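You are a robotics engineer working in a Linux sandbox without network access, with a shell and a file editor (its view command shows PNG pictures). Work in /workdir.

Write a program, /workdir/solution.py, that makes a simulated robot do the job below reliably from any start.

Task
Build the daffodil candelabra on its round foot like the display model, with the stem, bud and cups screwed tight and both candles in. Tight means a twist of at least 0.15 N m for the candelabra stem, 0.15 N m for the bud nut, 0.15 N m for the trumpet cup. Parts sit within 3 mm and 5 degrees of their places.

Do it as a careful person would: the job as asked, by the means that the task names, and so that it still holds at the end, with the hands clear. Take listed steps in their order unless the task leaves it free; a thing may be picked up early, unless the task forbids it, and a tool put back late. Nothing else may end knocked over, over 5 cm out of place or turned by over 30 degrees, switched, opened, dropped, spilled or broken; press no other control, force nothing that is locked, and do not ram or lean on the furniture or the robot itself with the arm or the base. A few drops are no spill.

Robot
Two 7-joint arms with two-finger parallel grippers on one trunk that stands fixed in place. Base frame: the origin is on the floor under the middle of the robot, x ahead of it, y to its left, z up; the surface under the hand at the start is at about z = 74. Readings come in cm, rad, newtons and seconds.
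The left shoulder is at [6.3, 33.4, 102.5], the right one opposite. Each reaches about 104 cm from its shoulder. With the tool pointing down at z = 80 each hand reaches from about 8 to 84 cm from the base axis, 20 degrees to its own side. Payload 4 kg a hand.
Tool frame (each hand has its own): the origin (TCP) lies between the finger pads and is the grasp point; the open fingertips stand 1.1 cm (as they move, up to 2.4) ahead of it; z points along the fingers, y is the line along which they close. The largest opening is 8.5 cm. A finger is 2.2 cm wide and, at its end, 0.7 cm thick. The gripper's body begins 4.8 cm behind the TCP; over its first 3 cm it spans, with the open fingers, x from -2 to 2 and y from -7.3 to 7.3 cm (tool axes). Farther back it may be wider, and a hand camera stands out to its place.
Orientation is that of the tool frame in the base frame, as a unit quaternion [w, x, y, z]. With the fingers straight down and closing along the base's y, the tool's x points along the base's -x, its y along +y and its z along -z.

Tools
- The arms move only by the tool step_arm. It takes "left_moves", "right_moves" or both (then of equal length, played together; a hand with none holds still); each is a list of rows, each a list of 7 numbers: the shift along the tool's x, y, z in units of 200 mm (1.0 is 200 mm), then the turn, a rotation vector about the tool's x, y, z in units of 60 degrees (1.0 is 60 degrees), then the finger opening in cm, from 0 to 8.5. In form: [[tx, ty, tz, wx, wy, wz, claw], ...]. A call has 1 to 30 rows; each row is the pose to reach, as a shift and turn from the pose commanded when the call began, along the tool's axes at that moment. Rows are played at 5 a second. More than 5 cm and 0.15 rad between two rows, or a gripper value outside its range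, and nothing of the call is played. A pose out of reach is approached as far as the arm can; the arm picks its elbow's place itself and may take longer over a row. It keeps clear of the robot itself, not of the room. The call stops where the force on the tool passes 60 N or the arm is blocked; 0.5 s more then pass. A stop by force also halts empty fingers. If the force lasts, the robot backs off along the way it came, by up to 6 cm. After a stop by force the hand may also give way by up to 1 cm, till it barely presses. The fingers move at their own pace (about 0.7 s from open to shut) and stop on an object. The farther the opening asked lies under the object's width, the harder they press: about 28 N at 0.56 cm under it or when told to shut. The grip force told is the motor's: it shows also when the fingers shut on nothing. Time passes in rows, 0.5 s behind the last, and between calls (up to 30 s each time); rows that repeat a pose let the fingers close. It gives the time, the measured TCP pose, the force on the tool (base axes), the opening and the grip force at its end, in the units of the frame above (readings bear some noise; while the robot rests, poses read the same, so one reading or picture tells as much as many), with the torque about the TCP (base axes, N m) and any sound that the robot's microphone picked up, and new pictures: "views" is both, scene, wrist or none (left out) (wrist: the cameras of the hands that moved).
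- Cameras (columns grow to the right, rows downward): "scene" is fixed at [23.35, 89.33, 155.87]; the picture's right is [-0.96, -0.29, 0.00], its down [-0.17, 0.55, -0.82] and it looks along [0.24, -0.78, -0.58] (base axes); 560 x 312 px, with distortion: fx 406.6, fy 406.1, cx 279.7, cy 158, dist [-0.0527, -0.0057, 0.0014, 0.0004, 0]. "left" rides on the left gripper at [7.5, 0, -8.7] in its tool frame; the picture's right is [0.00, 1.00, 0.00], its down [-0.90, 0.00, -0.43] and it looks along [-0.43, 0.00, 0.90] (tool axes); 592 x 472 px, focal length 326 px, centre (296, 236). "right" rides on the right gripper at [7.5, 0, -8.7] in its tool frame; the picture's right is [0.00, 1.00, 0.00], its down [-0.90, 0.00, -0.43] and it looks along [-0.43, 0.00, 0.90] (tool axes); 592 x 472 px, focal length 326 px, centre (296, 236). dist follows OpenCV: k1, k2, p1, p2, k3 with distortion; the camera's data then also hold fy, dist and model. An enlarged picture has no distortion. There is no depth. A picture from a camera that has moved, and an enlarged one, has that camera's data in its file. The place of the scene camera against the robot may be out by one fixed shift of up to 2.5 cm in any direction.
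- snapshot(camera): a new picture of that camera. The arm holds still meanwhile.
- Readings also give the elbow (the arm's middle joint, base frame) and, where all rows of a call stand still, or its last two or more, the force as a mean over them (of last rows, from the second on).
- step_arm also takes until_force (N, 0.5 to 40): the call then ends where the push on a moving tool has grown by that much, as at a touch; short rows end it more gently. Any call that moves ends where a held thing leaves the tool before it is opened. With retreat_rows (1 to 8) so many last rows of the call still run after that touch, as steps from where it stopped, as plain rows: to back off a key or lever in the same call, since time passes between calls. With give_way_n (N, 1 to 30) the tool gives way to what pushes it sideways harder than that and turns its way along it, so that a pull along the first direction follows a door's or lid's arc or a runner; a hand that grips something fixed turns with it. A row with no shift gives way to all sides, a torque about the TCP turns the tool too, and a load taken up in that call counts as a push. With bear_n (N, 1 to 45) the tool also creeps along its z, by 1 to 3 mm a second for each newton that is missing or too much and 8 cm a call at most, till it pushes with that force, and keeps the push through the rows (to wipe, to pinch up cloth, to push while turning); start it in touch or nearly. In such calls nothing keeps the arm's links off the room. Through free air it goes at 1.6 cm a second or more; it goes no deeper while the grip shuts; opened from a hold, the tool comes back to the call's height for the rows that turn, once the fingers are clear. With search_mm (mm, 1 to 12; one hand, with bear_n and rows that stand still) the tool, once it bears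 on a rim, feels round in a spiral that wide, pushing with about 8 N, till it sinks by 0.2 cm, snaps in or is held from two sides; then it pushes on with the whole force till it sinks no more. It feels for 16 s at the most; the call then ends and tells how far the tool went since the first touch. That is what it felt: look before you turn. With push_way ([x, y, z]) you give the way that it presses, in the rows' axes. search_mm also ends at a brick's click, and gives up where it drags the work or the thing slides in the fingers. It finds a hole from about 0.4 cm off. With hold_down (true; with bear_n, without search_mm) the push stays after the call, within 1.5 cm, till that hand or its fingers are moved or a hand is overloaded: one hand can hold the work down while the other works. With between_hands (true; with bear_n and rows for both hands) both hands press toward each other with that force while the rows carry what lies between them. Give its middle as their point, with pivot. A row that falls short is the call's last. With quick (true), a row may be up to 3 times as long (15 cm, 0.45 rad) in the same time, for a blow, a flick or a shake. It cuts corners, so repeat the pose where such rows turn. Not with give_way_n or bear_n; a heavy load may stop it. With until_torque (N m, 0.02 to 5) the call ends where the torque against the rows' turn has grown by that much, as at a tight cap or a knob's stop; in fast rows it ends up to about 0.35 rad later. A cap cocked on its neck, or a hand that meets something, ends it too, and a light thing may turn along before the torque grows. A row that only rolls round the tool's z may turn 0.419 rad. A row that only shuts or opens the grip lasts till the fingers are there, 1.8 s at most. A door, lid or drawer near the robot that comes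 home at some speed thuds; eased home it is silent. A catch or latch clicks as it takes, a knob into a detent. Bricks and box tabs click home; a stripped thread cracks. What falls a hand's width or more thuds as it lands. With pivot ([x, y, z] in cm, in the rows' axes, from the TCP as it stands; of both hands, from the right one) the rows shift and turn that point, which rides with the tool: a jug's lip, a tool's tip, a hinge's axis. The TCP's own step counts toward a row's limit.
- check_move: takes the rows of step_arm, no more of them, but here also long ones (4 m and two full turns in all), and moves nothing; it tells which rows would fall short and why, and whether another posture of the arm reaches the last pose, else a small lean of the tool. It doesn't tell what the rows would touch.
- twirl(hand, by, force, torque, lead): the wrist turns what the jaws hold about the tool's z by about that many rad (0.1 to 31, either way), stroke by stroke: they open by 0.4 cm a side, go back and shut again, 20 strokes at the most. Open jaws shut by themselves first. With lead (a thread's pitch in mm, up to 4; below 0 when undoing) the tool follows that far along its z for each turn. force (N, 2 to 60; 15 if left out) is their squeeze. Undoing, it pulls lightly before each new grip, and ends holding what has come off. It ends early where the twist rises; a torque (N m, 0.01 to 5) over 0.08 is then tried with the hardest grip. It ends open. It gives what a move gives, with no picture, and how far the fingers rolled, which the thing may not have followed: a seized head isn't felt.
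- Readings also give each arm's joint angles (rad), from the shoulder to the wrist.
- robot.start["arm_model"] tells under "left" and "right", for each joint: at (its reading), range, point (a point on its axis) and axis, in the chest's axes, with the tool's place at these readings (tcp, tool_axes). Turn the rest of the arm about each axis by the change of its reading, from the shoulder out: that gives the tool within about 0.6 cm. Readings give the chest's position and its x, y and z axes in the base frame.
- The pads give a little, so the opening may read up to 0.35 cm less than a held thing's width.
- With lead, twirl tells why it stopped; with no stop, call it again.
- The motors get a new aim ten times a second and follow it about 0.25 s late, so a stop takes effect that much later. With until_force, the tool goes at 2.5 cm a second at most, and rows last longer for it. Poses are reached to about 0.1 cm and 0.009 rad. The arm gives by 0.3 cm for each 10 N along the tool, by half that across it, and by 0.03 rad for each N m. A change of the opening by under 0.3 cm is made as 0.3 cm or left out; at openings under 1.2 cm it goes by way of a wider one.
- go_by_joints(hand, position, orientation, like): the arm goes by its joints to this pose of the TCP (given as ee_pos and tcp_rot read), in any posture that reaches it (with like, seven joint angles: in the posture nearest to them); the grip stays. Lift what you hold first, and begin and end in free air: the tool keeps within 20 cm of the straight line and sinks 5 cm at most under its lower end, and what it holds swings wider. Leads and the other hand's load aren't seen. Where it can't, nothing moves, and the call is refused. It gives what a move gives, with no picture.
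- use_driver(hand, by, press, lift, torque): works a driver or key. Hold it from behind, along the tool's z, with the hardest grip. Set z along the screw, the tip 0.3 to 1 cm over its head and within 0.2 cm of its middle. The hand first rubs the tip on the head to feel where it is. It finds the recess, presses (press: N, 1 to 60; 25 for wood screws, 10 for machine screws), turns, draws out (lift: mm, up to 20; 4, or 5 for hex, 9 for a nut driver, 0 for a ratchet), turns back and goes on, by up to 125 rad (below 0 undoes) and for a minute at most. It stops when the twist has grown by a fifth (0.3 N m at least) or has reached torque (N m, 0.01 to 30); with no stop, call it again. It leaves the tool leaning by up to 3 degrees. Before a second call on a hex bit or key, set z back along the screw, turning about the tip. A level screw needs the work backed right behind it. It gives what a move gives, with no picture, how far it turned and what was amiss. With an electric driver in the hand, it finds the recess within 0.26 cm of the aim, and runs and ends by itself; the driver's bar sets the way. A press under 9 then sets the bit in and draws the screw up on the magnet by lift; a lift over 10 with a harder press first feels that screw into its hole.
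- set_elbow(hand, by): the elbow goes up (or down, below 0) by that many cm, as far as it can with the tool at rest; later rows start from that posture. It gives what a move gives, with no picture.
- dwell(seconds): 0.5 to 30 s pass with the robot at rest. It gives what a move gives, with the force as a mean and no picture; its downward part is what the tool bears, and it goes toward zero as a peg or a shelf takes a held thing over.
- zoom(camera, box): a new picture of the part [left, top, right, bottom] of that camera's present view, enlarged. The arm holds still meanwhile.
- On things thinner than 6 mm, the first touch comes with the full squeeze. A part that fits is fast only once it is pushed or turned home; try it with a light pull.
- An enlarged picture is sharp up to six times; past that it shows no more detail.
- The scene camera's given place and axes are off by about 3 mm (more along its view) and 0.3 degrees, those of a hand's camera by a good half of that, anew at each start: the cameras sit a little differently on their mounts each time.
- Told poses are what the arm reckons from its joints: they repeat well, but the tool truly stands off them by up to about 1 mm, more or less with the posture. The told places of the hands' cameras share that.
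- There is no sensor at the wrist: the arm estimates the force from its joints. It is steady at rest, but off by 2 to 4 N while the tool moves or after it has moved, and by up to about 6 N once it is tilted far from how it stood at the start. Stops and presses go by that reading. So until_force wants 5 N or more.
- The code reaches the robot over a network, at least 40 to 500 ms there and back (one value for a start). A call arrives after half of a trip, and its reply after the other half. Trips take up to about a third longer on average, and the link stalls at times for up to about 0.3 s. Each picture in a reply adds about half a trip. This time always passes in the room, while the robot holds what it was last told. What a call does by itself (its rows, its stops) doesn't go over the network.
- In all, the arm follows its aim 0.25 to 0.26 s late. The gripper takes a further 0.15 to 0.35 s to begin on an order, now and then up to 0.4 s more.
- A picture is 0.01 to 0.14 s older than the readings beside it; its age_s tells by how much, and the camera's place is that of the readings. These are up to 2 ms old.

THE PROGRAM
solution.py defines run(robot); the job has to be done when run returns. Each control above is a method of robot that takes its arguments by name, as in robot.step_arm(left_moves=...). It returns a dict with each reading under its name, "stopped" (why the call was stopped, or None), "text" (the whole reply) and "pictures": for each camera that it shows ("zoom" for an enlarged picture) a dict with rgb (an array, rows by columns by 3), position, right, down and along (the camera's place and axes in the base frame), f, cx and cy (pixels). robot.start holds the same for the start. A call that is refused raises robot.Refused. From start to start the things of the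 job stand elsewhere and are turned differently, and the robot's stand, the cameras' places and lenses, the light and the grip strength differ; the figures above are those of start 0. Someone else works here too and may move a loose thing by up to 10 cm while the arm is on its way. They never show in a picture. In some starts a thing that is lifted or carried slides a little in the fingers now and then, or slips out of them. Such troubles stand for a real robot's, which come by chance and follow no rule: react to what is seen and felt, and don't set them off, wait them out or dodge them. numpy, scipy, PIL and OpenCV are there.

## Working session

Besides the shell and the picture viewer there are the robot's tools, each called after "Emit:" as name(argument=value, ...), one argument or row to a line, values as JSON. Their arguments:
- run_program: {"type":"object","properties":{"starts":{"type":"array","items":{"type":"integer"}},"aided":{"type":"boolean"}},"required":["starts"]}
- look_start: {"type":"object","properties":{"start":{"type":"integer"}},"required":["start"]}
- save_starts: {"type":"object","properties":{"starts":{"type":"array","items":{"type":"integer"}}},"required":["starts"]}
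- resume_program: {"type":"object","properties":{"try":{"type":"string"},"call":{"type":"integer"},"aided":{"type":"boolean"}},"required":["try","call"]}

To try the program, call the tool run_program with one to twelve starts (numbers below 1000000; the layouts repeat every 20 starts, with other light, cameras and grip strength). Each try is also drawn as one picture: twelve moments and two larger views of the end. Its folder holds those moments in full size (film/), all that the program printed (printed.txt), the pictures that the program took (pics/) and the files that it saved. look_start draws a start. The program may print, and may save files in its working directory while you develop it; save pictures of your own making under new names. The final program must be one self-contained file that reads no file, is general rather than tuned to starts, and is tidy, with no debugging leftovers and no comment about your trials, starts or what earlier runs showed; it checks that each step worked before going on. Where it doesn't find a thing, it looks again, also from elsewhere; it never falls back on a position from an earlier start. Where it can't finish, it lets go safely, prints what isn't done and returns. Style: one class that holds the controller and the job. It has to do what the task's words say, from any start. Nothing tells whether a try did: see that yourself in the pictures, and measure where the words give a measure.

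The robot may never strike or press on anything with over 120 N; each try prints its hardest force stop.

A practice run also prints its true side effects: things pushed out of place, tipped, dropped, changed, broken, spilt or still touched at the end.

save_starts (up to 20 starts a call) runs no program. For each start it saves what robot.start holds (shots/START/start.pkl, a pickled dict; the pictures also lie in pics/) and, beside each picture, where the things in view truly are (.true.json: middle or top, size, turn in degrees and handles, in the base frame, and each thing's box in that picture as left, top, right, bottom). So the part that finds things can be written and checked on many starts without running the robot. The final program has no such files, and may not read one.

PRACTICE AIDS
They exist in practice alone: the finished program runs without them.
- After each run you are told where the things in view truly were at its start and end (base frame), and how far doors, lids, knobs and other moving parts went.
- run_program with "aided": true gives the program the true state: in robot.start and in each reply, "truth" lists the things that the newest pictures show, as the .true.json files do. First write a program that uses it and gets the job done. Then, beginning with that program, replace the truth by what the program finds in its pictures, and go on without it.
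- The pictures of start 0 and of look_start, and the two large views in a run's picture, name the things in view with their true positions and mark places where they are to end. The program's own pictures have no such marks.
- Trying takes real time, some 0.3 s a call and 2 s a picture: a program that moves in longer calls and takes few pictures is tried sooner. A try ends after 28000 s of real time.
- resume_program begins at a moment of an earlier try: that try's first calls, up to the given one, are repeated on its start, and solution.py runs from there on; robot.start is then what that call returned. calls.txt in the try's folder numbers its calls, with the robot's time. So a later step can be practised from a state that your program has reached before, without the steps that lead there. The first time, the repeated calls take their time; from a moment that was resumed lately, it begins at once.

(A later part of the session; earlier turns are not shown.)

```bash
cd /workdir && cat src/50_control.py
```

```text
# ---------------------------------------------------------------- the robot and the job

# The hand camera in the tool frame: columns are the picture's right, its down and the view.
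CAMERA = pose((7.54, 0.03, -8.74), turn([0, -0.4457, 0]) @ turn(np.pi / 2 * UP))
SURVEY = (("right", 47, -32, -90), ("left", 48, 8, 0), ("left", 47, 10, 90), ("left", 47, 32, 90),
          ("right", 47, -10, -90))
SECOND_SURVEY = (("right", 46, -40, -45), ("right", 48, -8, 0), ("right", 38, -18, -130), ("left", 38, 18, 130),
                 ("left", 46, 42, 45))
SURVEY_HEIGHT = TABLE + 39
WORK_AREA = ((16, -62, TABLE), (92, 66, TABLE))
GOOD_FIT = 0.5
GOOD_MERIT = 0.85
HOME_JOINTS = (-0.8, 0.33, -0.75, 1.3, 0.2, 1.6, 0.0)  # the elbow up and out
HOLD_OPENING = 5.0
LOST_TOUCH = "left the tool"  # told of a load, but also of a fingertip that lifts off the foot
TIGHT = 0.15
FIRM = 0.26
ARM_LEAD = np.radians(2.5)  # screwing turns the arm back against the leaves by a few degrees
SLACK = np.radians(3.5)  # an arm that is pushed back by more has loosened the stem
UPRIGHT = 0.35
STOOD_UP = ("bud", "cup 1", "cup 2")
CHANCY = 25  # the cost of a grip that is very shallow or may brush something
ATTEMPTS = 14


def rows_to(tool, poses, opening):
    """The rows for step_arm that lead from where the tool is through the poses."""
    rows, last = [], np.zeros(3)
    for goal in poses:
        step = inverse(tool) @ goal
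        rotvec = rotvec_of(step[:3, :3])
        if rotvec @ last < 0 and np.linalg.norm(last) > 2:
            rotvec -= 2 * np.pi * unit(rotvec)
        last = rotvec
        rows.append([*map(float, step[:3, 3] / 20), *map(float, rotvec * 3 / np.pi), float(opening)])
    return rows


def ball(centre, radius):
    return centre + radius * np.vstack([np.eye(3), -np.eye(3)])


def distance(a, b):
    return float(np.linalg.norm(a[:3, 3] - b[:3, 3]))


class CandelabraBuilder:
    """A step that goes wrong raises RuntimeError; the job then backs off, looks again and goes on from there."""

    def __init__(self, robot):
        self.robot = robot
        self.state = robot.start
        self.chains = {hand: arm_chain(robot.start, hand) for hand in HANDS}
        self.claw = {hand: WIDE_OPEN for hand in HANDS}
        self.load = {hand: None for hand in HANDS}
        self.mount = {}
        self.tint = {}
        self.reading_error = {hand: pose() for hand in HANDS}
        self.active = "left"
        self.poses = {}
        self.built = ["foot"]
        self.mislaid = set()
        self.shunned = []
        self.turned = {}
        self.tight = set()
        self.last_seen = {}
        self.table_area = None
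        self.direction = None

    # ------------------------------------------------------------ moving

    def call(self, control, **arguments):
        try:
            reply = getattr(self.robot, control)(**arguments)
        except self.robot.Refused as refusal:
            raise RuntimeError(f"{control} was refused: {refusal}") from refusal
        if "left_ee_pos" in reply:
            self.state = reply
        return reply

    def reading(self, hand):
        w, x, y, z = self.state[hand + "_tcp_rot"]
        return pose(self.state[hand + "_ee_pos"], Rotation.from_quat([x, y, z, w]).as_matrix())

    def tool(self, hand):
        """The tool's pose: its reading, set right by the finer one that came with the last picture."""
        return self.reading(hand) @ self.reading_error[hand]

    def opening(self, hand):
        return self.state[hand + "_gripper_width"]

    def step(self, hand, rows, **options):
        """Play rows and watch the load. Gives the reason if they ended early without harm."""
        stopped = self.call("step_arm", **{hand + "_moves": rows}, **options)["stopped"] or ""
        load = self.load[hand]
        if load:
            self.poses[load.name] = self.tool(hand) @ load.frame
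            if LOST_TOUCH in stopped or self.opening(hand) < 0.5 * load.width - 0.2:
                self.load[hand] = None
                self.poses[load.name][2, 3] = TABLE
                self.mislaid.add(load.name)
                raise RuntimeError("it slipped out of the fingers")
        if stopped and not options and LOST_TOUCH not in stopped:
            raise RuntimeError(f"the {hand} arm was stopped")
        return stopped

    def play(self, hand, poses, **options):
        for first in range(0, len(poses), 30):
            some = poses[first:first + 30]
            stopped = self.step(hand, rows_to(self.tool(hand), some, self.claw[hand]), **options)
            if stopped:
                return stopped
            miss = inverse(self.tool(hand)) @ some[-1]
            if np.linalg.norm(miss[:3, 3]) > 1.0 or np.linalg.norm(rotvec_of(miss[:3, :3])) > 0.06:
                self.shunned.append(poses[-1])
                raise RuntimeError(f"the {hand} arm fell short")
        return ""

    @staticmethod
    def carry_on(move):
        """Take a move up again where a lost touch ends it. True if the stop that it asked for came."""
        for _ in range(10):
            stopped = move()
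            if LOST_TOUCH not in stopped:
                return bool(stopped)
        raise RuntimeError("a hand keeps catching on something")

    def line(self, hand, goal, stride=3.0, **options):
        return self.carry_on(lambda: self.play(hand, between(self.tool(hand), goal, stride), **options))

    def roll(self, hand, angle, pace=0.4, sink=0.0, **options):
        """Turn the tool about its own axis while it sinks along it."""
        goal = self.tool(hand) @ upright((0, 0, sink), angle)

        def rest_of_the_way():
            rest = inverse(self.tool(hand)) @ goal
            whole = np.array([0, 0, rest[2, 3] / 20, 0, 0, bearing(rest[:3, 0]) * 3 / np.pi])
            shares = np.linspace(0, 1, int(abs(bearing(rest[:3, 0])) / pace) + 2)[1:]
            return self.step(hand, [[*map(float, share * whole), self.claw[hand]] for share in shares], **options)

        return self.carry_on(rest_of_the_way)

    def settle(self, hand, goal):
        """Take out what the last move fell short by."""
        for _ in range(2):
            error = inverse(self.tool(hand)) @ goal
            if np.linalg.norm(error[:3, 3]) > 0.04 or np.linalg.norm(rotvec_of(error[:3, :3])) > 0.005:
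                self.line(hand, goal)

    def feel_way(self, hand, goal, stride, force):
        """Go straight to a pose, but end at a touch. A stop that the next try gets past was no touch."""
        for _ in range(4):
            before = self.tool(hand)
            touched = self.line(hand, goal, stride, until_force=force)
            if not touched or distance(self.tool(hand), goal) < 0.3 or distance(self.tool(hand), before) < 0.15:
                return

    def set_claw(self, hand, opening):
        self.claw[hand] = float(np.clip(opening, 0, WIDE_OPEN))
        self.carry_on(lambda: self.step(hand, [[0] * 6 + [self.claw[hand]]]))

    def back_off(self, hand, length=5.0):
        self.line(hand, self.tool(hand) @ pose((0, 0, -length)), 1.5)

    def obstacles(self, without=(), hand=None):
        """Points on all that is known to be there; with a hand given, on the other hand too."""
        clouds = [place(frame, shape_named(name).solid) for name, frame in self.poses.items()
                  if name not in without and name not in self.mislaid and not self.holder_of(name)]
        clouds += [place(frame, shape_named(name).cloud) for name, frame in self.last_seen.items()]
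        if hand:
            clouds.append(place(self.tool(OTHER[hand]), hand_points(self.opening(OTHER[hand]))))
        return np.vstack(clouds + [np.zeros((1, 3))])

    def holder_of(self, name):
        return next((hand for hand, load in self.load.items() if load and load.name == name), None)

    def bulk(self, hand, opening):
        """The hand's boxes at an opening, or as it is with one more round its load."""
        load = self.load[hand]
        if load is None:
            return hand_boxes(opening)
        cloud = place(load.frame, shape_named(load.name).cloud)
        return np.vstack([hand_boxes(load.width), [*cloud.min(0), *cloud.max(0), 0]])

    def within_reach(self, hand, tool):
        wrist = to_wrist(self.chains[hand], tool)
        spread = np.linalg.norm(wrist[:2])
        excess = spread - np.sqrt(max(ARM_REACH ** 2 - wrist[2] ** 2, 1))
        return shifted(tool, -max(excess, 0) * np.r_[wrist[:2], 0] / spread)

    def ways_out(self, tool):
        """Shifts that may take a hand out from under something: none, back along itself, away from the foot."""
        away = unit((tool[:3, 3] - self.poses.get("foot", tool)[:3, 3]) * (1, 1, 0))
        return [np.zeros(3), -8 * tool[:3, 2], 6 * away, -16 * tool[:3, 2]]

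    def candidate_routes(self, hand, goal):
        """Lists of poses from here to the goal, the most direct first. The wrist never rolls past its ends."""
        chain, tools, ends = self.chains[hand], (self.tool(hand), goal), []
        joints = elbow_up_joints(chain, goal)
        rolls = (chain.side * self.state[hand + "_joint angles"][6],
                 wrist_roll(chain, goal) if joints is None else chain.side * joints[6])
        for tool, roll in zip(tools, rolls):
            yaw, lean = yaw_and_lean(tool)
            about = bearing(to_wrist(chain, tool)) + np.pi - roll
            ends.append(np.r_[tool[:3, 3], about + wrap(yaw - about), lean])
        stride = 3.0 if self.load[hand] else 4.2
        for shifts in sorted(product(*map(self.ways_out, tools)), key=lambda pair: np.linalg.norm(pair, axis=1).sum()):
            out, back = (end + np.r_[shift, 0, 0, 0, 0] for end, shift in zip(ends, shifts))
            heights = [height for height in max(out[2], back[2]) + np.array([0, 3, 6, 10, 14, 19, 25, 32])
                       if height < TABLE + 46]
            for over in [[]] + [[np.r_[end[:2], height, end[3:]] for end in (out, back)] for height in heights]:
                corners, stations = [ends[0], out, *over, back, ends[1]], []
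                for a, b in zip(corners, corners[1:]):
                    angle = abs(b[3] - a[3]) + np.linalg.norm(b[4:] - a[4:])
                    count = int(np.ceil(max(np.linalg.norm(b[:3] - a[:3]) / stride, angle / 0.135)))
                    stations += list(np.linspace(a, b, count + 1)[1:])
                yield [tools[0], *[self.within_reach(hand, tool_pose(station[:3], station[3], station[4:]))
                                   for station in stations[:-1]], goal]

    def route(self, hand, goal):
        """Poses from here to the goal: straight if there is room, else round what is in the way."""
        boxes, points = self.bulk(hand, self.claw[hand]), self.obstacles(hand=hand)
        ends = [(tool[:2, 3], clearance(tool, boxes, points)) for tool in (self.tool(hand), goal)]
        best = (-np.inf, None)
        for poses in self.candidate_routes(hand, goal):
            halves = [pose((a[:3, 3] + b[:3, 3]) / 2, b[:3, :3]) for a, b in zip(poses, poses[1:])]
            spare = np.inf
            for tool in halves[::-1] + poses[1:]:
                wanted = min(2.0, *[gap + 0.3 * np.linalg.norm(tool[:2, 3] - end) - 0.2 for end, gap in ends])
                spare = min(spare, clearance(tool, boxes, points) - wanted)
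                if spare <= best[0] + 0.1:
                    break
            if spare > best[0] + 0.1:
                best = (spare, poses)
            if best[0] > -0.15:
                break
        else:
            if min(clearance(tool, boxes, points) for tool in best[1]) < min(0, ends[0][1], ends[1][1]) - 0.1:
                self.shunned.append(goal)
                raise RuntimeError(f"the {hand} hand's way is blocked")
        return [step for a, b in zip(best[1], best[1][1:]) for step in between(a, b, 4.8)]

    def can_follow(self, hand, poses):
        some = poses[::-(len(poses) // 30 + 1)][::-1]
        rows = rows_to(self.tool(hand), some, self.claw[hand])
        return "fall short" not in self.call("check_move", **{hand + "_moves": rows})["text"]

    def travel(self, hand, goal, opening=WIDE_OPEN):
        """Go to a pose round what is in the way. An empty hand arrives with the given opening."""
        self.claw[hand] = min(self.claw[hand], opening)
        poses = self.route(hand, goal)
        if not self.can_follow(hand, poses):
            self.unwind(hand)
            poses = self.route(hand, goal)
            if not self.can_follow(hand, poses):
                self.shunned.append(goal)
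                raise RuntimeError(f"the {hand} arm has no way there")
        if self.play(hand, poses):
            raise RuntimeError(f"the {hand} hand caught on something")
        if not self.load[hand] and self.claw[hand] < opening:
            self.set_claw(hand, opening)

    def unwind(self, hand):
        """Rise above everything and take up the usual posture."""
        home = self.home(hand)
        for elbow in (0, -10, 15):
            rise = home[2, 3] - self.tool(hand)[2, 3]
            if rise > 1:
                if elbow:
                    self.call("set_elbow", hand=hand, by=elbow)
                poses = [self.within_reach(hand, tool) for tool in
                         between(self.tool(hand), shifted(self.tool(hand), (rise + 3) * UP), 3.0)]
                self.step(hand, rows_to(self.tool(hand), poses, self.claw[hand]))
        if self.tool(hand)[2, 3] > home[2, 3] - 7:
            x, y, z, w = map(float, Rotation.from_matrix(home[:3, :3]).as_quat())
            self.call("go_by_joints", hand=hand, position=home[:3, 3].tolist(), orientation=[w, x, y, z],
                      like=list(HOME_JOINTS))

    @staticmethod
    def home(hand):
        return tool_pose((50, SIDE[hand] * 44, TABLE + 39), np.pi + SIDE[hand] * 0.3)

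    def park(self, hand):
        if distance(self.tool(hand), self.home(hand)) > 2:
            self.travel(hand, self.home(hand))
            if np.abs(np.subtract(self.state[hand + "_joint angles"], HOME_JOINTS))[:3].max() > 0.6:
                with suppress(RuntimeError):
                    self.unwind(hand)

    def use(self, hand):
        """Give one hand the table."""
        self.park(OTHER[hand])
        self.active = hand

    def effort(self, hand, tool):
        """How awkward a pose is for the arm: infinite if it is too far off, high if it went wrong before."""
        chain = self.chains[hand]
        wrist, roll = to_wrist(chain, tool), abs(wrist_roll(chain, tool))
        stretch = np.linalg.norm(wrist)
        if stretch > ARM_REACH or abs(wrist[1] + chain.points[1][1]) > 70:
            return np.inf
        mishaps = sum(distance(tool, bad) < 7 and np.linalg.norm(tool[:3, :3] - bad[:3, :3]) < 0.4
                      for bad in self.shunned)
        return (max(0, stretch - 64) / 8 + max(0, 38 - stretch) / 6 + 0.15 * roll + 1.5 * max(0, roll - 2.0)
                + max(0, -chain.side * tool[1, 3]) / 25 + 2 * mishaps)

    def reaches(self, hand, *tools):
        return all(elbow_up_joints(self.chains[hand], tool) is not None for tool in tools)

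    # ------------------------------------------------------------ looking

    def picture(self, hand, points=None):
        """A view by a hand's camera; enlarged to take in the points if there are any."""
        if points is None:
            picture = self.call("snapshot", camera=hand)["pictures"][hand]
        else:
            lens = self.robot.start["pictures"][hand]
            size = np.array(lens["rgb"].shape[1::-1])
            local = place(inverse(self.tool(hand) @ self.mount.get(hand, CAMERA)), np.reshape(points, (-1, 3)))
            pixels = np.clip(lens["f"] * local[:, :2] / np.maximum(local[:, 2:], 1) + (lens["cx"], lens["cy"]), 0, size)
            half = size * np.clip(0.52 * np.max(np.ptp(pixels, axis=0) / size), 1 / 12, 0.498)
            middle = np.clip((pixels.min(0) + pixels.max(0)) / 2, half, size - half)
            box = np.r_[middle - half, middle + half].tolist()
            picture = self.call("zoom", camera=hand, box=box)["pictures"]["zoom"]
        axes = turn(rotvec_of(np.c_[picture["right"], picture["down"], picture["along"]]))
        tool = pose(picture["position"], axes) @ inverse(CAMERA)
        self.reading_error[hand] = inverse(self.reading(hand)) @ tool
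        cover = [(hand_mesh(self.opening(each)), self.tool(each)) for each in HANDS
                 if each == hand or distance(self.tool(each), tool) < 25]
        if self.load[hand]:
            cover.append((shape_named(self.load[hand].name).mesh, tool @ self.load[hand].frame))
        return view_of(picture["rgb"], picture["f"], (picture["cx"], picture["cy"]),
                       tool @ self.mount.get(hand, CAMERA), cover, self.tint.get(hand, (0, 0)))

    def calibrate(self, hand):
        """Find how the camera truly sits, from where it sees the finger pads."""
        views = [self.picture(hand, ball(place(self.tool(hand), (0, side * 4.8, -0.8)), 2.6)) for side in (1, -1)]
        for view in views:
            view.frame, view.cover = CAMERA, []
        pads, support = fit(views, mesh_of(pad_skins()), pose(), [0.3] * 3 + [0.003] * 3, reach=0.5)
        if support > GOOD_FIT:
            self.mount[hand] = inverse(pads) @ CAMERA

    def survey(self, stations):
        """Views of the whole table from high above."""
        taken = []
        for hand, x, y, yaw in stations:
            if abs(self.tool(OTHER[hand])[1, 3] - y) < 30:
                self.park(OTHER[hand])
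            self.travel(hand, tool_pose((x, y, SURVEY_HEIGHT), np.radians(yaw)))
            if hand not in self.mount and not self.load[hand]:
                self.calibrate(hand)
            view = self.picture(hand)
            if hand not in self.tint:
                table = grid_of((34, -40, TABLE), (66, 45, TABLE), 1.0)
                columns, rows = project(view, table[uncovered(view, table, [])]).astype(int).T
                view.tint = self.tint[hand] = np.median(view.chroma[rows, columns], axis=0)
            taken.append(view)
        return taken

    def viewpoints(self, hand, centre, yaw, heights, aside):
        """Two tool poses, side by side, from which the camera sees a point."""
        boxes, points = self.bulk(hand, WIDE_OPEN), self.obstacles(hand=hand)
        options = [(abs(extra) * 0.5 + abs(ahead - 5.5) * 0.06 + height * 0.1 + lean * 3, yaw + extra, ahead, height, lean)
                   for extra in np.radians(np.arange(-180, 180, 20)) for ahead in (2.0, 5.5, 9.0)
                   for height in heights for lean in (0, 0.3, 0.6)]
        best = (np.inf, None)
        for cost, angle, ahead, height, lean in sorted(options):
            if cost >= best[0]:
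                break
            axes = tool_pose((0, 0, 0), angle, -lean * level(angle + np.pi / 2))[:3, :3]
            tools = [pose(centre - axes @ (CAMERA[:3, 3] + (-ahead, side, height)), axes) for side in (aside, -aside)]
            cost += max(self.effort(hand, tool) for tool in tools)
            if (cost < best[0] and all(clearance(tool, boxes, points) > 1.8 for tool in tools)
                    and self.reaches(hand, *tools)):
                best = (cost, tools)
        if best[1] is None:
            raise RuntimeError("there is no place to look from")
        return sorted(best[1], key=lambda tool: distance(tool, self.tool(hand)))

    def look(self, hand, centre, radius, yaw=None, overview=False):
        """Views of a ball round a point from two places: close by, or higher up if the ball is large."""
        self.use(hand)
        yaw = yaw_and_lean(self.tool(hand))[0] if yaw is None else yaw
        heights, aside = ((17, 20, 24, 29, 36), 6.5) if radius < 13 else ((34, 40, 46), 8.0)
        views = []
        for tool in self.viewpoints(hand, centre, yaw, heights, aside):
            self.travel(hand, tool)
            views += [self.picture(hand, ball(centre, radius))] + ([self.picture(hand)] if overview else [])
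        return views

    def shape(self, name):
        """A thing's shape; the foot's takes in what is built on it, and may have been turned a little."""
        if name != "foot" or len(self.built) == 1:
            return shape_named(name)
        skins = [place(self.poses[part], skin) - self.poses["foot"][:3, 3]
                 for part in self.group(name) for skin in SKINS[kind_of(part)]]
        return shape_of(skins, MIXED, 1.5, np.pi / 2, (0, 0))

    def group(self, name):
        """The parts that are matched as one with a thing. The leaves can turn against the arm."""
        return [part for part in self.built if part != "collar" or "arm" not in self.built] if name == "foot" else [name]

    def middle(self, name):
        return place(self.poses[name], shape_named(name).middle)

    def cover(self, name, low=True):
        """Meshes with poses of the other things that may hide a thing; low ones only if asked for."""
        return [(shape_named(other).mesh, frame) for other, frame in self.poses.items()
                if other not in self.group(name) and other not in self.mislaid and not self.holder_of(other)
                and (low or "board" not in other and other != "candle block")]

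    def on_ground(self, spots):
        """The spots, raised where they lie over a board."""
        spots = spots.copy()
        for name, frame in self.poses.items():
            if "board" in name:
                spots[np.all(np.abs(place(inverse(frame), spots)[:, :2]) < BOARD_SIZE[:2], axis=1), 2] += BOARD_SIZE[2]
        return spots

    def best_fit(self, views, name, guesses, reach=0.4):
        """The pose that suits the views best, of those that the guesses lead to, and its support."""
        shape, loose = self.shape(name), name in STEPS
        spread = [0.4, 0.4, 0.3, 0.12, 0.12, 0.15] if loose else [0.5, 0.5, 0.15, 0.002, 0.002, 0.08]
        cover = [(mesh, frame) for mesh, frame in self.cover(name) if distance(frame, guesses[0]) < 30]
        return max((fit(views, shape.mesh, guess, spread, shape.middle, cover, reach=reach) for guess in guesses),
                   key=lambda result: result[1])

    def spot(self, views, name, low, high):
        """Search wide views for a thing between two corners of the table. Gives its pose, or None."""
        shape, step = self.shape(name), 0.4 if name in STEPS else 0.8
        spots = grid_of(low, high, step)
        if name in STEPS:
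            spreads = [np.linalg.norm(spots[:, :2] - chain.points[1][:2], axis=1) for chain in self.chains.values()]
            spots = self.on_ground(spots[np.min(spreads, axis=0) < ARM_REACH + 6])
        twins = [self.middle(other) for other in self.poses.keys() - self.mislaid - {name}
                 if kind_of(other) == kind_of(name)]
        best = (GOOD_MERIT, None)
        for rest in rests_of(shape, step):
            found = search(views, shape, spots, [rest], step, self.cover(name, low=name not in STEPS))
            for score, guess in distinct(found, shape, 4):
                if score + 0.9 > best[0]:
                    frame, support = self.best_fit(views, name, [guess], 2 * step)
                    points = place(frame, shape.cloud[::len(shape.cloud) // 40])
                    in_sight = sum(uncovered(view, points, self.cover(name)).mean() for view in views)
                    merit = score + support * min(1, in_sight / 0.6)
                    if merit > best[0] and all(np.linalg.norm(place(frame, shape.middle) - twin) > 2 for twin in twins):
                        best = (merit, frame)
            if best[0] > GOOD_MERIT + 0.3:
                break
        return best[1]

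    def match(self, views, name):
        """A thing's pose in close views, if it is about where it was: at rest, or else turned any way."""
        shape, middle = self.shape(name), self.middle(name)
        frame, support = self.best_fit(views, name, [self.poses[name]])
        rests = rests_of(shape, 0.25 if name in STEPS else 0.5)
        spots = grid_of(np.r_[middle[:2] - 2, TABLE], np.r_[middle[:2] + 2, TABLE], 0.2)
        trials = [(self.on_ground(spots) if name in STEPS else spots, rests, 0.25)]
        if name in STEPS:
            trials.append((grid_of(middle - (2, 2, 1.2), middle + 2, 0.4), [(0, all_attitudes(shape, 0.45))], 0.45))
        for spots, rests, step in trials:
            found = search(views, shape, spots, rests, step, self.cover(name, low=False))
            guesses = [frame] + [guess for _, guess in distinct(found, shape, 4)]
            frame, support = self.best_fit(views, name, guesses, 2 * step)
            if support > GOOD_FIT + 0.08:
                break
        return frame if support > GOOD_FIT else None

    def set_pose(self, name, frame):
        """Note where a thing is; what is built moves with the foot."""
        self.mislaid.discard(name)
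        if name != "foot" or name not in self.poses:
            self.poses[name] = frame
            return
        change = upright(frame[:3, 3], bearing(frame[:3, 0])) @ inverse(self.poses["foot"])
        carried = [part for part in STEPS if part in self.built or self.near_seat(part)]
        self.poses.update({part: change @ self.poses[part] for part in carried}, foot=pose(frame[:3, 3]))

    def follow_leaves(self, views):
        guesses = [self.poses["collar"] @ upright((0, 0, 0), yaw) for yaw in (0, 0.1, 0.2, 0.3, -0.1, -0.2)]
        frame, support = self.best_fit(views, "collar", guesses)
        if support > GOOD_FIT:
            self.poses["collar"] = upright(self.poses["collar"][:3, 3], bearing(frame[:3, 0]))

    def find(self, name, stance):
        """Measure where a thing is, and search ever wider for it if it has gone. Gives the close views.

        stance() tells the hand to look with, the point and radius to look at, and the hand's best yaw."""
        with_arm = name == "foot" and "arm" in self.built
        for scope in ("there", "near", "table", "table again")[name in self.mislaid:]:
            if scope == "near":
                self.last_seen[name] = self.poses[name]
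                centre = np.r_[self.middle(name)[:2], TABLE]
                hand = self.active if self.load[self.active] or abs(centre[1]) < 12 else HANDS[int(centre[1] < 0)]
                frame = self.spot(self.look(hand, centre + 2 * UP, 19), name, centre - (17, 17, 0), centre + (17, 17, 0))
            elif scope != "there":
                frame = self.spot(self.survey(SURVEY if scope == "table" else SECOND_SURVEY), name, *WORK_AREA)
            else:
                frame = self.poses[name]
            for _ in range(3):
                if frame is None:
                    break
                self.set_pose(name, frame)
                hand, centre, radius, yaw = stance()
                views = self.look(hand, centre, radius, yaw, overview=with_arm)
                frame, before = self.match(views, name), self.middle(name)
                if frame is not None and np.linalg.norm(place(frame, shape_named(name).middle) - before) < 1.2:
                    self.set_pose(name, frame)
                    self.last_seen.pop(name, None)
                    if with_arm:
                        self.follow_leaves(views)
                    return views
                if frame is None:
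                    self.shunned.append(self.tool(hand))
        self.mislaid.add(name)
        raise LookupError(f"the {name} is nowhere to be seen")
```

```bash
cd /workdir && sed -n 215,290p runs/018_start13/log.txt | cut -c1-230
```

```text
 361.2 #233   measure_load arm v40
 361.2 #234    fit sup 0.80 moved [ 0.   -0.   -0.01]
 361.2 #234   measure_load -> [33.88 -0.33 89.01] y-149 t0.4 inhand [-0.04  0.01  1.89] ERR[-0.02  0.16  0.06] true [33.9, -0.5, 89.8] y-149.0 t1 cpu0.1
 368.4 #237   step right {'until_force': 6} [33.84 -0.34 89.03] y-149 l1 F [-0.9, -1.5, 3.1] tz -0.21 w 2.48   
 368.4 #237   release [33.83 -0.35 86.34] y-149 t0.4 off [-0.03 -0.02 -0.01]
 371.1 #239  height_on_seat arm v41 (checkpoint 239)
 371.1 #239   find foot v41
 371.1 #239    travel right [35.56 -6.92 95.3 ] y-148 l0 from q[ 0.34  0.5  -0.76  1.73  0.39  1.06 -0.67]
 374.5 #243    travel right [28.69  4.11 95.3 ] y-148 l0 from q[ 0.12  0.43 -0.82  1.79  0.34  1.07 -0.51]
 376.9 #246     best_fit -> foot sup 0.72 of 1 cpu0.2
 376.9 #246     best_fit -> foot sup 0.72 of 5 cpu0.9
 376.9 #246    match -> foot [33.85 -0.3  74.01] y0 t0.1 ERR[-0.05  0.19  0.06] true [33.9, -0.5, 76.3] y-85.0 t0 cpu1.6
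 376.9 #246   best_fit -> arm sup 0.79 of 1 cpu0.1
 376.9 #246    fit sup 0.63 moved [-0.01  0.    0.01]
 376.9 #246   stud_point -> [33.84 -0.3  86.32] vs seat [-0.02  0.    0.01] cpu0.1
 376.9 #246  height_on_seat -> -0.06878874725836681 [33.85 -0.3  86.31] y-148 t0.0 ERR[-0.05  0.2   0.06] true [33.9, -0.5, 87.1] y-148.0 t0 cpu1.9
 376.9 #246 persist =========== install bud
 376.9 #246  height_on_seat bud v43 (checkpoint 246)
 376.9 #246  height_on_seat -> None [ 26.88 -35.2   75.37] y0 t0.5 ERR[0.56 0.2  0.77] true [26.3, -35.4, 76.7] y1.0 t85 cpu0.0
 376.9 #246  find bud v43
 376.9 #246   plan_fetch -> bud left [ 26.84 -34.91  78.72] y92 l12 for_seat True sure True w2.6 cpu1.4
 376.9 #246   travel right [ 50. -44. 113.] y163 l0 from q[ 0.5   0.5  -0.77  1.67  0.38  1.13 -0.81]
 384.5 #248   travel left [ 33.16 -29.4   85.63] y92 l0 from q[-0.62  0.4  -0.61  1.16  0.23  1.65 -0.24]
 389.3 #251   travel left [ 20.17 -29.93  85.63] y92 l0 from q[ 0.96  1.2  -0.83  0.62  0.77  1.51  0.12]
 391.0 #254    best_fit -> bud sup 0.22 of 1 cpu0.0
 391.0 #254    best_fit -> bud sup 0.85 of 3 cpu0.1
 391.0 #254   match -> bud [ 28.34 -35.37  76.46] y-89 t84.0 ERR[-0.05  0.   -0.02] true [26.3, -35.4, 76.7] y1.0 t85 cpu1.0
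 391.0 #254  plan_fetch -> bud left [ 24.96 -35.42  77.82] y-179 l60 for_seat False sure True w2.6 cpu1.2
 391.0 #254  pick bud v45
 391.0 #254   travel left [ 21.06 -35.47  80.07] y-179 l60 from q[ 1.07  1.1  -0.84  0.9   0.75  1.38 -0.18]
 391.0 #255   check_move left hand would fall short: row 5, 6, 7, 8, 9, 10, 11, 12, 13, 14, 15, 16, 17, 18, 19, 20 (row 5: the arm would meet the other arm; short by 0.5 cm and 0.122 rad; no clear posture reaches the last pose fro
 391.0 #255   unwind left [ 20.2  -30.03  85.83] y92 l0 q[ 1.07  1.1  -0.84  0.9   0.75  1.38 -0.18]
 403.4 #260   unwind -> q[ 1.25  0.96 -0.47  0.45  0.38  1.77  0.07] cpu0.0
 403.4 #261   check_move left hand would fall short: row 3, 4, 5, 6, 7, 8, 9, 10, 11, 12, 13, 14, 15, 16, 17, 18, 19, 20 (row 3: the arm would meet the other arm; short by 0.8 cm and 0.07 rad; no clear posture reaches the last pos
 403.4 #261   travel RAISED RuntimeError('the left arm has no way there')
 403.4 #261  pick RAISED RuntimeError('the left arm has no way there')
 403.4 #261  draw_back 
 405.5 #263  height_on_seat bud v45 (checkpoint 263)
 405.5 #263  height_on_seat -> None [ 28.34 -35.37  76.46] y-89 t84.0 ERR[-0.05  0.   -0.02] true [26.3, -35.4, 76.7] y1.0 t85 cpu0.0
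 405.5 #263  find bud v45
 405.5 #263   plan_fetch -> bud left [ 25.19 -35.42  78.28] y1 l49 for_seat False sure True w2.6 cpu1.5
 405.5 #263   travel left [ 18.96 -31.17  84.93] y101 l0 from q[ 1.25  0.96 -0.47  0.45  0.38  1.77  0.07]
 411.4 #267   travel left [ 31.72 -28.73  84.93] y101 l0 from q[ 1.07  1.18 -1.02  0.85  0.92  1.45 -0.38]
 413.0 #270    best_fit -> bud sup 0.86 of 1 cpu0.0
 413.0 #270    best_fit -> bud sup 0.86 of 3 cpu0.1
 413.0 #270   match -> bud [ 28.42 -35.38  76.54] y-89 t84.2 ERR[ 0.03 -0.02  0.05] true [26.3, -35.4, 76.7] y1.0 t85 cpu0.8
 413.0 #270  plan_fetch -> bud left [ 25.26 -35.44  78.34] y1 l49 for_seat False sure True w2.6 cpu1.3
 413.0 #270  pick bud v47
 413.0 #270   travel left [ 21.85 -35.49  81.28] y1 l49 from q[ 0.91  1.21 -1.02  0.74  0.92  1.5  -0.14]
 413.0 #271   check_move left hand would fall short: row 11, 12, 13, 14, 15, 16, 17, 18, 19, 20 (row 11: the arm would meet the other arm; short by 0.7 cm and 0.105 rad; no clear posture reaches the last pose from here)
 413.0 #271   unwind left [ 31.63 -28.75  85.04] y101 l0 q[ 0.91  1.21 -1.02  0.74  0.92  1.5  -0.14]
 423.2 #273    go_by_joints left None
 423.2 #273   unwind -> q[-0.63  0.4  -0.64  1.16  0.24  1.64 -0.24] cpu0.0
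 423.2 #274   check_move left hand would fall short: row 14, 15, 16, 17, 18, 19, 20 (row 14: the arm would meet the other arm; short by 0.7 cm and 0.035 rad; no clear posture reaches the last pose from here)
 423.2 #274   travel RAISED RuntimeError('the left arm has no way there')
 423.2 #274  pick RAISED RuntimeError('the left arm has no way there')
 423.2 #274  draw_back 
 423.2 #274  height_on_seat bud v47 (checkpoint 274)
 423.2 #274  height_on_seat -> None [ 28.42 -35.38  76.54] y-89 t84.2 ERR[ 0.03 -0.02  0.05] true [26.3, -35.4, 76.7] y1.0 t85 cpu0.0
 423.2 #274  find bud v47
 423.2 #274   plan_fetch -> bud left [ 25.54 -35.43  78.31] y-179 l39 for_seat False sure True w2.6 cpu1.4
 423.2 #274   travel left [ 31.79 -28.74  85.  ] y101 l0 from q[-0.63  0.4  -0.64  1.16  0.24  1.64 -0.24]
 432.7 #278   travel left [ 19.02 -31.21  85.  ] y101 l0 from q[ 0.95  1.16 -0.79  0.73  0.72  1.44 -0.07]
 434.5 #281    best_fit -> bud sup 0.84 of 1 cpu0.0
 434.5 #281    best_fit -> bud sup 0.86 of 3 cpu0.1
 434.5 #281   match -> bud [ 28.44 -35.36  76.5 ] y-89 t85.8 ERR[ 0.04  0.01 -0.04] true [26.3, -35.4, 76.7] y1.0 t85 cpu0.7
 434.5 #281  plan_fetch -> bud left [ 25.52 -35.4   78.41] y-179 l41 for_seat False sure True w2.6 cpu1.6
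 434.5 #281  pick bud v49
 434.5 #281   travel left [ 22.58 -35.44  81.81] y-179 l41 from q[ 1.11  1.12 -0.8   0.84  0.72  1.4  -0.3 ]
 434.5 #282   check_move left hand would fall short: row 3, 4, 5, 6, 7, 8, 9, 10, 11, 12, 13, 14, 15, 16 (row 3: the arm would meet the other arm; short by 0.4 cm and 0.105 rad; no clear posture reaches the last pose from here; it
 434.5 #282   unwind left [ 19.35 -31.13  85.01] y101 l0 q[ 1.11  1.12 -0.8   0.84  0.72  1.4  -0.3 ]
 445.1 #287   unwind -> q[ 1.05  1.32 -1.61  0.76  1.41  1.77 -0.45] cpu0.0
 445.1 #288   check_move left hand would fall short: row 1, 2, 3, 4, 5, 6, 7, 8, 9, 10, 11, 12, 13, 14, 15, 16 (row 1: the arm would meet the other arm; short by 0.6 cm and 0.105 rad; no clear posture reaches the last pose from he
 445.1 #288   travel RAISED RuntimeError('the left arm has no way there')
 445.1 #288  pick RAISED RuntimeError('the left arm has no way there')
 445.1 #288  draw_back 
```

```bash
cd /workdir && cat src/10_geometry.py
```

```text
"""Build the daffodil candelabra on its foot. Lengths in cm, angles in rad."""
from contextlib import suppress
from copy import copy
from itertools import islice, product
from types import SimpleNamespace

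import cv2
import numpy as np
from numpy.linalg import inv as inverse
from scipy.spatial.transform import Rotation

TABLE = 74.0
HANDS = ("left", "right")
SIDE = {"left": 1, "right": -1}
OTHER = {"left": "right", "right": "left"}
UP = np.array([0.0, 0.0, 1.0])
FINGERS_DOWN = np.diag([-1.0, 1.0, -1.0])
WIDE_OPEN = 8.5


# ---------------------------------------------------------------- poses

def unit(v):
    return v / np.maximum(np.linalg.norm(v, axis=-1, keepdims=True), 1e-9)


def wrap(angle, period=2 * np.pi):
    return (angle + period / 2) % period - period / 2


def level(angle):
    return np.array([np.cos(angle), np.sin(angle), 0.0])


def bearing(v):
    return float(np.arctan2(v[1], v[0]))


def turn(rotvec):
    return cv2.Rodrigues(np.array(rotvec, float))[0]


def rotvec_of(axes):
    return Rotation.from_matrix(axes).as_rotvec()


def pose(position=(0, 0, 0), axes=None):
    out = np.eye(4)
    out[:3, 3] = position
    if axes is not None:
        out[:3, :3] = axes
    return out


def upright(position, yaw=0.0):
    return pose(position, turn(yaw * UP))


def place(frame, points):
    return np.asarray(points, float) @ frame[:3, :3].T + frame[:3, 3]


def shifted(frame, shift):
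    return pose(frame[:3, 3] + shift, frame[:3, :3])


def swing(a, b):
    """The shortest rotation vector that takes direction a to direction b."""
    axis = np.cross(a, b)
    return unit(axis) * np.arctan2(np.linalg.norm(axis), a @ b)


def between(start, goal, stride):
    """Poses on the straight way to a goal, near enough to each other to be rows."""
    shift, rotvec = goal[:3, 3] - start[:3, 3], rotvec_of(goal[:3, :3] @ start[:3, :3].T)
    count = int(max(np.linalg.norm(shift) / stride, np.linalg.norm(rotvec) / 0.14)) + 1
    return [pose(start[:3, 3] + share * shift, turn(share * rotvec) @ start[:3, :3])
            for share in np.arange(1, count + 1) / count]


def tilt_of(frame):
    return float(np.arccos(np.clip(frame[2, 2], -1, 1)))


def tool_pose(position, yaw, lean=(0, 0, 0)):
    """Fingers down, turned by yaw, then leaned by a level rotation vector."""
    return pose(position, turn(lean) @ turn(yaw * UP) @ FINGERS_DOWN)


def yaw_and_lean(tool):
    lean = swing(-UP, tool[:3, 2])
    return bearing(turn(-lean) @ -tool[:3, 0]), lean


# ---------------------------------------------------------------- the arms

WRIST_LENGTH = 31.0
ARM_REACH = 72.0
BEHIND_FINGERS = [2, 3, 6, 7, 8, 9, 10, 11, 12, 13]  # rows of hand_boxes


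def arm_chain(start, hand):
    model = start["arm_model"][hand]
    chest = pose(start["chest position"], np.array(start["chest axes"]).T)
    return SimpleNamespace(
        side=SIDE[hand], at=np.array(model["at"]), limits=np.array(model["range"]),
        points=place(chest, model["point"]), axes=unit(np.array(model["axis"]) @ chest[:3, :3].T),
        tool=chest @ pose(model["tcp"], np.array(model["tool_axes"]).T))


def forward(chain, joints):
    """The tool's pose and each joint's point and axis."""
    axes, shift, points, ways = np.eye(3), np.zeros(3), [], []
    for point, axis, angle in zip(chain.points, chain.axes, joints - chain.at):
        points.append(axes @ point + shift)
        ways.append(axes @ axis)
        axes = axes @ turn(axis * angle)
        shift = points[-1] - axes @ point
    return pose(shift, axes) @ chain.tool, np.array(points), np.array(ways)


def to_wrist(chain, tool):
    """From the shoulder to the wrist's middle."""
    return tool[:3, 3] - WRIST_LENGTH * tool[:3, 2] - chain.points[1]


def wrist_roll(chain, tool):
    """Roughly the last joint's angle with the elbow up; clockwise from above is positive."""
    return wrap(bearing(to_wrist(chain, tool)) + np.pi - yaw_and_lean(tool)[0])


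def elbow_up_joints(chain, tool):
    """Joint angles that reach a pose with the elbow up and room to spare, or None."""
    wrist = to_wrist(chain, tool)
    if not 30 < np.linalg.norm(wrist) < ARM_REACH:
        return None
    joints = np.array([-chain.side * bearing(wrist), 0.6, 0, 1.3, 0, 1.2,
                       chain.side * wrist_roll(chain, tool)])
    free = [0, 1, 3, 4, 5, 6]
    for _ in range(20):
        now, points, ways = forward(chain, joints)
        error = np.r_[(tool[:3, 3] - now[:3, 3]) / 30, rotvec_of(tool[:3, :3] @ now[:3, :3].T)]
        if np.linalg.norm(error) < 5e-3:
            joints = wrap(joints)
            inside = np.all((joints > chain.limits[:, 0] + 0.15) & (joints < chain.limits[:, 1] - 0.15))
            return joints if inside and joints[5] > 0.3 else None
        jacobian = np.c_[np.cross(ways, now[:3, 3] - points) / 30, ways].T[:, free]
        step = np.linalg.solve(jacobian.T @ jacobian + 1e-3 * np.eye(6), jacobian.T @ error)
        joints[free] += step * min(1, 0.6 / np.abs(step).max())
    return None


def fingertip(opening):
    """How far the fingertips stand ahead of the TCP."""
    return 2.43 - 5.7 * (1 - np.sqrt(1 - ((opening / 2 - 0.55) / 5.7) ** 2))


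def hand_boxes(opening):
    """The hand in the tool frame, as rows of low corner, high corner and rounding."""
    half, tip = opening / 2, fingertip(opening)
    finger = np.array([[-1.1, half, tip - 3.75, 1.1, half + 0.7, tip, 0],
                       [-1.1, half + 0.6, tip - 3.75, 1.1, half + 1.3, tip - 0.6, 0],
                       [-1.5, half, tip - 5.2, 1.5, half + 3.6, tip - 3.75, 0],
                       [-1.9, 0.6 * half, tip - 6.8, 1.9, 5.3 + 0.52 * half, tip - 5.2, 0]])
    mirrored = finger[:, [0, 4, 2, 3, 1, 5, 6]] * [1, -1, 1, 1, -1, 1, 1]
    spread = 6.4 + 0.12 * opening
    body = [[-2.0, -spread, -9.5, 2.0, spread, -4.7, 0],
            [0, 0, -22, 0, 0, -11.5, 3.9],
            [0, 0, -33, 0, 0, -26, 5.0],
            [3.7, -1.6, -11.8, 9.9, 1.6, -7.9, 0],
            [3.5, -4.7, -16, 8.0, 4.7, -13.4, 0],
            [-5.5, -1.7, -12, -3.5, 1.7, -7.9, 0]]
    return np.vstack([finger, mirrored, body])


def clearance(tool, boxes, points, enough=2.5):
    """The least distance from a hand's boxes to the table and to the points, as far as it matters."""
    low, high, rounding = (np.float32(part.T[..., None]) for part in (boxes[:, :3], boxes[:, 3:6], boxes[:, 6]))
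    lowest = np.minimum(boxes[:, :3] * tool[2, :3], boxes[:, 3:6] * tool[2, :3]).sum(1) - boxes[:, 6] + tool[2, 3]
    local = np.float32(tool[:3, :3].T @ points.T - (tool[:3, 3] @ tool[:3, :3])[:, None])
    near = np.all((local > (low - rounding).min(1) - enough) & (local < (high + rounding).max(1) + enough), axis=0)
    local = np.compress(near, local, axis=1)[:, None]
    outside = np.maximum(low - local, local - high)
    gaps = np.sqrt(np.sum(np.maximum(outside, 0) ** 2, axis=0)) + np.minimum(outside.max(0), 0) - rounding
    return float(min(lowest.min() - TABLE, gaps.min(initial=enough)))


def box_points(low, high, spacing=1.0):
    """Points on the faces of a box."""
    ticks = [np.linspace(a, b, max(2, int((b - a) / spacing) + 2)) for a, b in zip(low, high)]
    grid = np.stack(np.meshgrid(*ticks, indexing="ij"), -1).reshape(-1, 3)
    return grid[np.any((grid == low) | (grid == high), axis=1)]


def hand_points(opening):
    return np.vstack([box_points(box[:3] - 0.85 * box[6], box[3:6] + 0.85 * box[6], 1.6)
                      for box in hand_boxes(opening)])
```

```bash
cd /workdir && grep -v "travel \|  fit sup" runs/018_start5/log.txt | sed -n 18,140p | cut -c1-210
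```

```text
  16.3 #19  spot -> bud [ 50.42 -22.14  75.21] y-77 t85.2 cpu2.7
  16.3 #19 take_stock -> mislaid set() ['stem board', 'petal board'] cpu42.0
  16.3 #19 persist =========== stand_up bud
  16.3 #19  find bud v10
  16.3 #19   plan_fetch -> bud right [ 48.72 -23.7   76.57] y-80 l55 for_seat False sure True w4.1 cpu13.4
  51.0 #21   unwind left [ 49.72  44.11 113.07] y-163 l0 q[-0.2   0.33  0.08  1.18 -0.02  1.63 -0.03]
  53.6 #22    go_by_joints left None
  53.6 #22   unwind -> q[-0.63  0.4  -0.64  1.16  0.23  1.65 -0.25] cpu0.0
  58.1 #28    best_fit -> bud sup 0.69 of 1 cpu0.1
  58.1 #28    best_fit -> bud sup 0.70 of 3 cpu0.2
  58.1 #28   match -> bud [ 50.39 -22.25  75.18] y-81 t84.9 ERR[-0.07  0.03  0.07] true [48.4, -22.6, 75.3] y-76.0 t86 cpu1.0
  58.1 #28  plan_fetch -> bud right [ 48.64 -23.85  76.65] y-84 l60 for_seat False sure True w4.1 cpu14.4
  58.1 #28  pick bud v12
  76.5 #31   best_fit -> bud sup 0.94 of 1 cpu0.0
  79.3 #32   step right {'until_force': 10} [ 48.64 -23.84  76.69] y-84 l60 F [1.5, 2.9, 0.4] tz 0.23 w 5.12   
  82.7 #34  pick -> w 4.2 grip 30.5 cpu0.2
  82.7 #34  set_down bud v13
  88.1 #36   measure_load bud v13
  88.1 #37   measure_load -> [56.13 18.07 77.32] y-91 t85.9 inhand [-0.34 -0.04  1.78] ERR[-0.06  0.07  0.17] true [54.1, 18.0, 77.3] y-85.0 t85 cpu0.1
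  93.4 #40   step right {'until_force': 6} [53.99 16.65 76.72] y-93 l56 F [0.2, 2.8, 0.0] tz 0.15 w 4.2 stopped in row 10 (right hand): the force on the tool changed by as much as was asked; the commanded pose 
  94.7 #41   step right {'until_force': 6} [54.12 16.77 76.69] y-93 l56 F [-0.1, 1.8, 4.1] tz 0.18 w 4.2   
  94.7 #41   release [56.05 18.06 75.25] y-90 t85.2 off [0.05 0.06 0.11]
  97.8 #43  find bud v14
  97.8 #43   plan_fetch -> bud right [52.54 18.   76.65] y180 l61 for_seat False sure True w2.6 cpu2.3
 106.6 #50    best_fit -> bud sup 0.80 of 1 cpu0.0
 106.6 #50    best_fit -> bud sup 0.79 of 3 cpu0.2
 106.6 #50   match -> bud [56.08 18.04 75.24] y-90 t86.2 ERR[-0.02  0.11  0.08] true [54.0, 17.9, 75.3] y-85.0 t86 cpu0.8
 106.6 #50  plan_fetch -> bud right [52.59 18.   76.68] y-179 l62 for_seat False sure True w2.6 cpu3.1
 106.6 #50  pick bud v16
 115.5 #53   best_fit -> bud sup 0.85 of 1 cpu0.0
 118.3 #54   step right {'until_force': 10} [52.53 18.02 76.61] y-179 l62 F [-0.6, 3.1, 1.9] tz -0.27 w 4.44   
 121.9 #56  pick -> w 2.6 grip 29.8 cpu0.1
 121.9 #56  set_down bud v17
 127.3 #58   measure_load bud v17
 127.3 #59   measure_load -> [56.1  18.07 76.07] y174 t2.7 inhand [-0.36 -0.    1.9 ] ERR[0.01 0.07 0.17] true [56.1, 17.9, 78.0] y-135.0 t1 cpu0.1
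 132.1 #62   step right {'until_force': 6} [55.93 17.03 77.76] y90 l21 F [-1.2, 2.3, 4.2] tz 0.19 w 2.6   
 132.1 #62   release [55.92 18.06 74.12] y174 t0.3 off [-0.08  0.06  0.12]
 135.6 #64 persist =========== stand_up cup 1
 135.6 #64 persist =========== stand_up cup 2
 135.6 #64 persist =========== make_room foot
 135.6 #64  find foot v18
 147.2 #73    best_fit -> foot sup 0.61 of 1 cpu0.1
 147.2 #73    best_fit -> foot sup 0.61 of 2 cpu0.2
 147.2 #73   match -> foot [39.37 12.31 74.03] y-2 t0.2 ERR[0.08 0.01 0.08] true [39.3, 12.3, 76.3] y86.0 t0 cpu0.6
 147.2 #73  plan_direction -> 29.999999999999996 cpu96.9
 147.2 #73 persist =========== install collar
 147.2 #73  height_on_seat collar v20 (checkpoint 73)
 147.2 #73  height_on_seat -> None [37.28 50.4  73.97] y14 t0.8 ERR[ 0.1  -0.02 -0.03] true [37.2, 50.4, 76.1] y-166.0 t0 cpu0.0
 147.2 #73  find collar v20
 147.2 #73   plan_fetch -> collar left [37.5  50.68 76.53] y-124 l12 for_seat True sure False w3.0 cpu6.9
 184.1 #79    best_fit -> collar sup 0.75 of 1 cpu0.0
 184.1 #79    best_fit -> collar sup 0.75 of 2 cpu0.1
 184.1 #79   match -> collar [37.23 50.45 73.99] y14 t0.1 ERR[ 0.03  0.06 -0.01] true [37.2, 50.4, 76.1] y-166.0 t0 cpu1.1
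 184.1 #79  plan_fetch -> collar left [37.44 50.76 76.55] y-124 l12 for_seat True sure False w3.0 cpu6.7
 184.1 #79  pick collar v22
 194.1 #82   best_fit -> collar sup 0.64 of 1 cpu0.0
 196.9 #83   step left {'until_force': 10} [37.44 50.73 76.6 ] y-124 l12 F [1.2, -1.6, -0.5] tz -0.03 w 4.04   
 199.9 #85  pick -> w 2.76 grip 29.8 cpu0.1
 199.9 #85  insert collar v23
 199.9 #85   find foot v23
 207.9 #91     best_fit -> foot sup 0.64 of 1 cpu0.1
 207.9 #91     best_fit -> foot sup 0.64 of 2 cpu0.2
 207.9 #91    match -> foot [39.39 12.27 74.02] y2 t0.0 ERR[ 0.09 -0.03  0.07] true [39.3, 12.3, 76.3] y86.0 t0 cpu0.6
 211.8 #93   measure_load collar v25
 211.8 #94   measure_load -> [39.31 12.33 81.89] y-150 t0.2 inhand [0.02 0.   1.82] ERR[ 0.01  0.04 -0.01] true [39.3, 12.3, 84.0] y50.0 t0 cpu1.3
 211.8 #94   best_fit -> foot sup 0.57 of 1 cpu0.0
 211.8 #94   stud_point -> [39.39 12.27 76.38] vs seat [ 0.   -0.01 -0.04] cpu0.1
 215.0 #95   measure_load collar v26
 215.0 #96   measure_load -> [39.45 12.26 79.06] y-150 t0.2 inhand [0.02 0.   1.82] ERR[ 0.05 -0.04 -0.04] true [39.4, 12.3, 81.2] y50.0 t0 cpu1.1
 223.5 #99   step left {'until_force': 6} [39.31 11.91 79.07] y72 l12 F [0.7, -0.2, 2.6] tz 0.06 w 2.76   
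 223.5 #99   release [39.43 12.24 76.43] y-150 t0.2 off [ 0.03 -0.03  0.05]
 226.3 #101  height_on_seat collar v27 (checkpoint 101)
 226.3 #101   find foot v27
 232.0 #108     best_fit -> foot sup 0.64 of 1 cpu0.1
 232.0 #108     best_fit -> foot sup 0.64 of 2 cpu0.2
 232.0 #108    match -> foot [39.39 12.26 74.  ] y2 t0.0 ERR[ 0.09 -0.04  0.05] true [39.3, 12.3, 76.3] y86.0 t0 cpu0.5
 232.0 #108   best_fit -> collar sup 0.25 of 1 cpu0.1
 232.0 #108   stud_point -> [39.39 12.27 76.35] vs seat [-0.    0.01 -0.05] cpu0.1
 232.0 #108  height_on_seat -> None [39.42 12.27 76.34] y-150 t0.9 ERR[ 0.1   0.04 -0.06] true [39.3, 12.2, 78.5] y50.0 t0 cpu0.8
 232.0 #108  find collar v29
 232.0 #108   plan_fetch -> collar left [39.4  12.23 78.94] y-150 l1 for_seat True sure True w3.0 cpu0.4
 239.7 #114    best_fit -> collar sup 0.27 of 1 cpu0.1
 239.7 #114    best_fit -> collar sup 0.27 of 5 cpu0.2
 239.7 #114    best_fit -> collar sup 0.27 of 5 cpu0.3
 239.7 #114   match -> collar None  cpu17.8
 261.6 #120    best_fit -> collar sup 0.19 of 1 cpu0.0
 261.6 #120    best_fit -> collar sup 0.13 of 1 cpu0.0
 261.6 #120    best_fit -> collar sup 0.19 of 1 cpu0.0
 261.6 #120    best_fit -> collar sup 0.17 of 1 cpu0.0
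 261.6 #120    best_fit -> collar sup 0.18 of 1 cpu0.0
 261.6 #120    best_fit -> collar sup 0.18 of 1 cpu0.0
 261.6 #120    best_fit -> collar sup 0.21 of 1 cpu0.0
 261.6 #120    best_fit -> collar sup 0.19 of 1 cpu0.0
 261.6 #120    best_fit -> collar sup 0.24 of 1 cpu0.0
 261.6 #120    best_fit -> collar sup 0.18 of 1 cpu0.0
 261.6 #120    best_fit -> collar sup 0.21 of 1 cpu0.0
 261.6 #120    best_fit -> collar sup 0.20 of 1 cpu0.0
 261.6 #120   spot -> collar None cpu2.1
 281.9 #135    best_fit -> collar sup 0.19 of 1 cpu0.0
 281.9 #135    best_fit -> collar sup 0.15 of 1 cpu0.0
 281.9 #135    best_fit -> collar sup 0.15 of 1 cpu0.0
 281.9 #135    best_fit -> collar sup 0.16 of 1 cpu0.0
 281.9 #135    best_fit -> collar sup 0.32 of 1 cpu0.1
 281.9 #135    best_fit -> collar sup 0.16 of 1 cpu0.1
 281.9 #135    best_fit -> collar sup 0.20 of 1 cpu0.0
 281.9 #135    best_fit -> collar sup 0.17 of 1 cpu0.0
 281.9 #135    best_fit -> collar sup 0.16 of 1 cpu0.0
 281.9 #135   spot -> collar None cpu2.7
 302.5 #150    best_fit -> collar sup 0.28 of 1 cpu0.0
 302.5 #150    best_fit -> collar sup 0.23 of 1 cpu0.0
 302.5 #150    best_fit -> collar sup 0.20 of 1 cpu0.0
 302.5 #150    best_fit -> collar sup 0.24 of 1 cpu0.0
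 302.5 #150    best_fit -> collar sup 0.29 of 1 cpu0.0
 302.5 #150    best_fit -> collar sup 0.24 of 1 cpu0.0
 302.5 #150    best_fit -> collar sup 0.33 of 1 cpu0.0
 302.5 #150    best_fit -> collar sup 0.23 of 1 cpu0.0
 302.5 #150    best_fit -> collar sup 0.29 of 1 cpu0.0
 302.5 #150    best_fit -> collar sup 0.27 of 1 cpu0.0
 302.5 #150    best_fit -> collar sup 0.31 of 1 cpu0.0
 302.5 #150    best_fit -> collar sup 0.27 of 1 cpu0.0
 302.5 #150   spot -> collar None cpu2.9
 302.5 #150  find RAISED LookupError('the collar is nowhere to be seen')
 302.5 #150 persist RAISED LookupError('the collar is nowhere to be seen')
```

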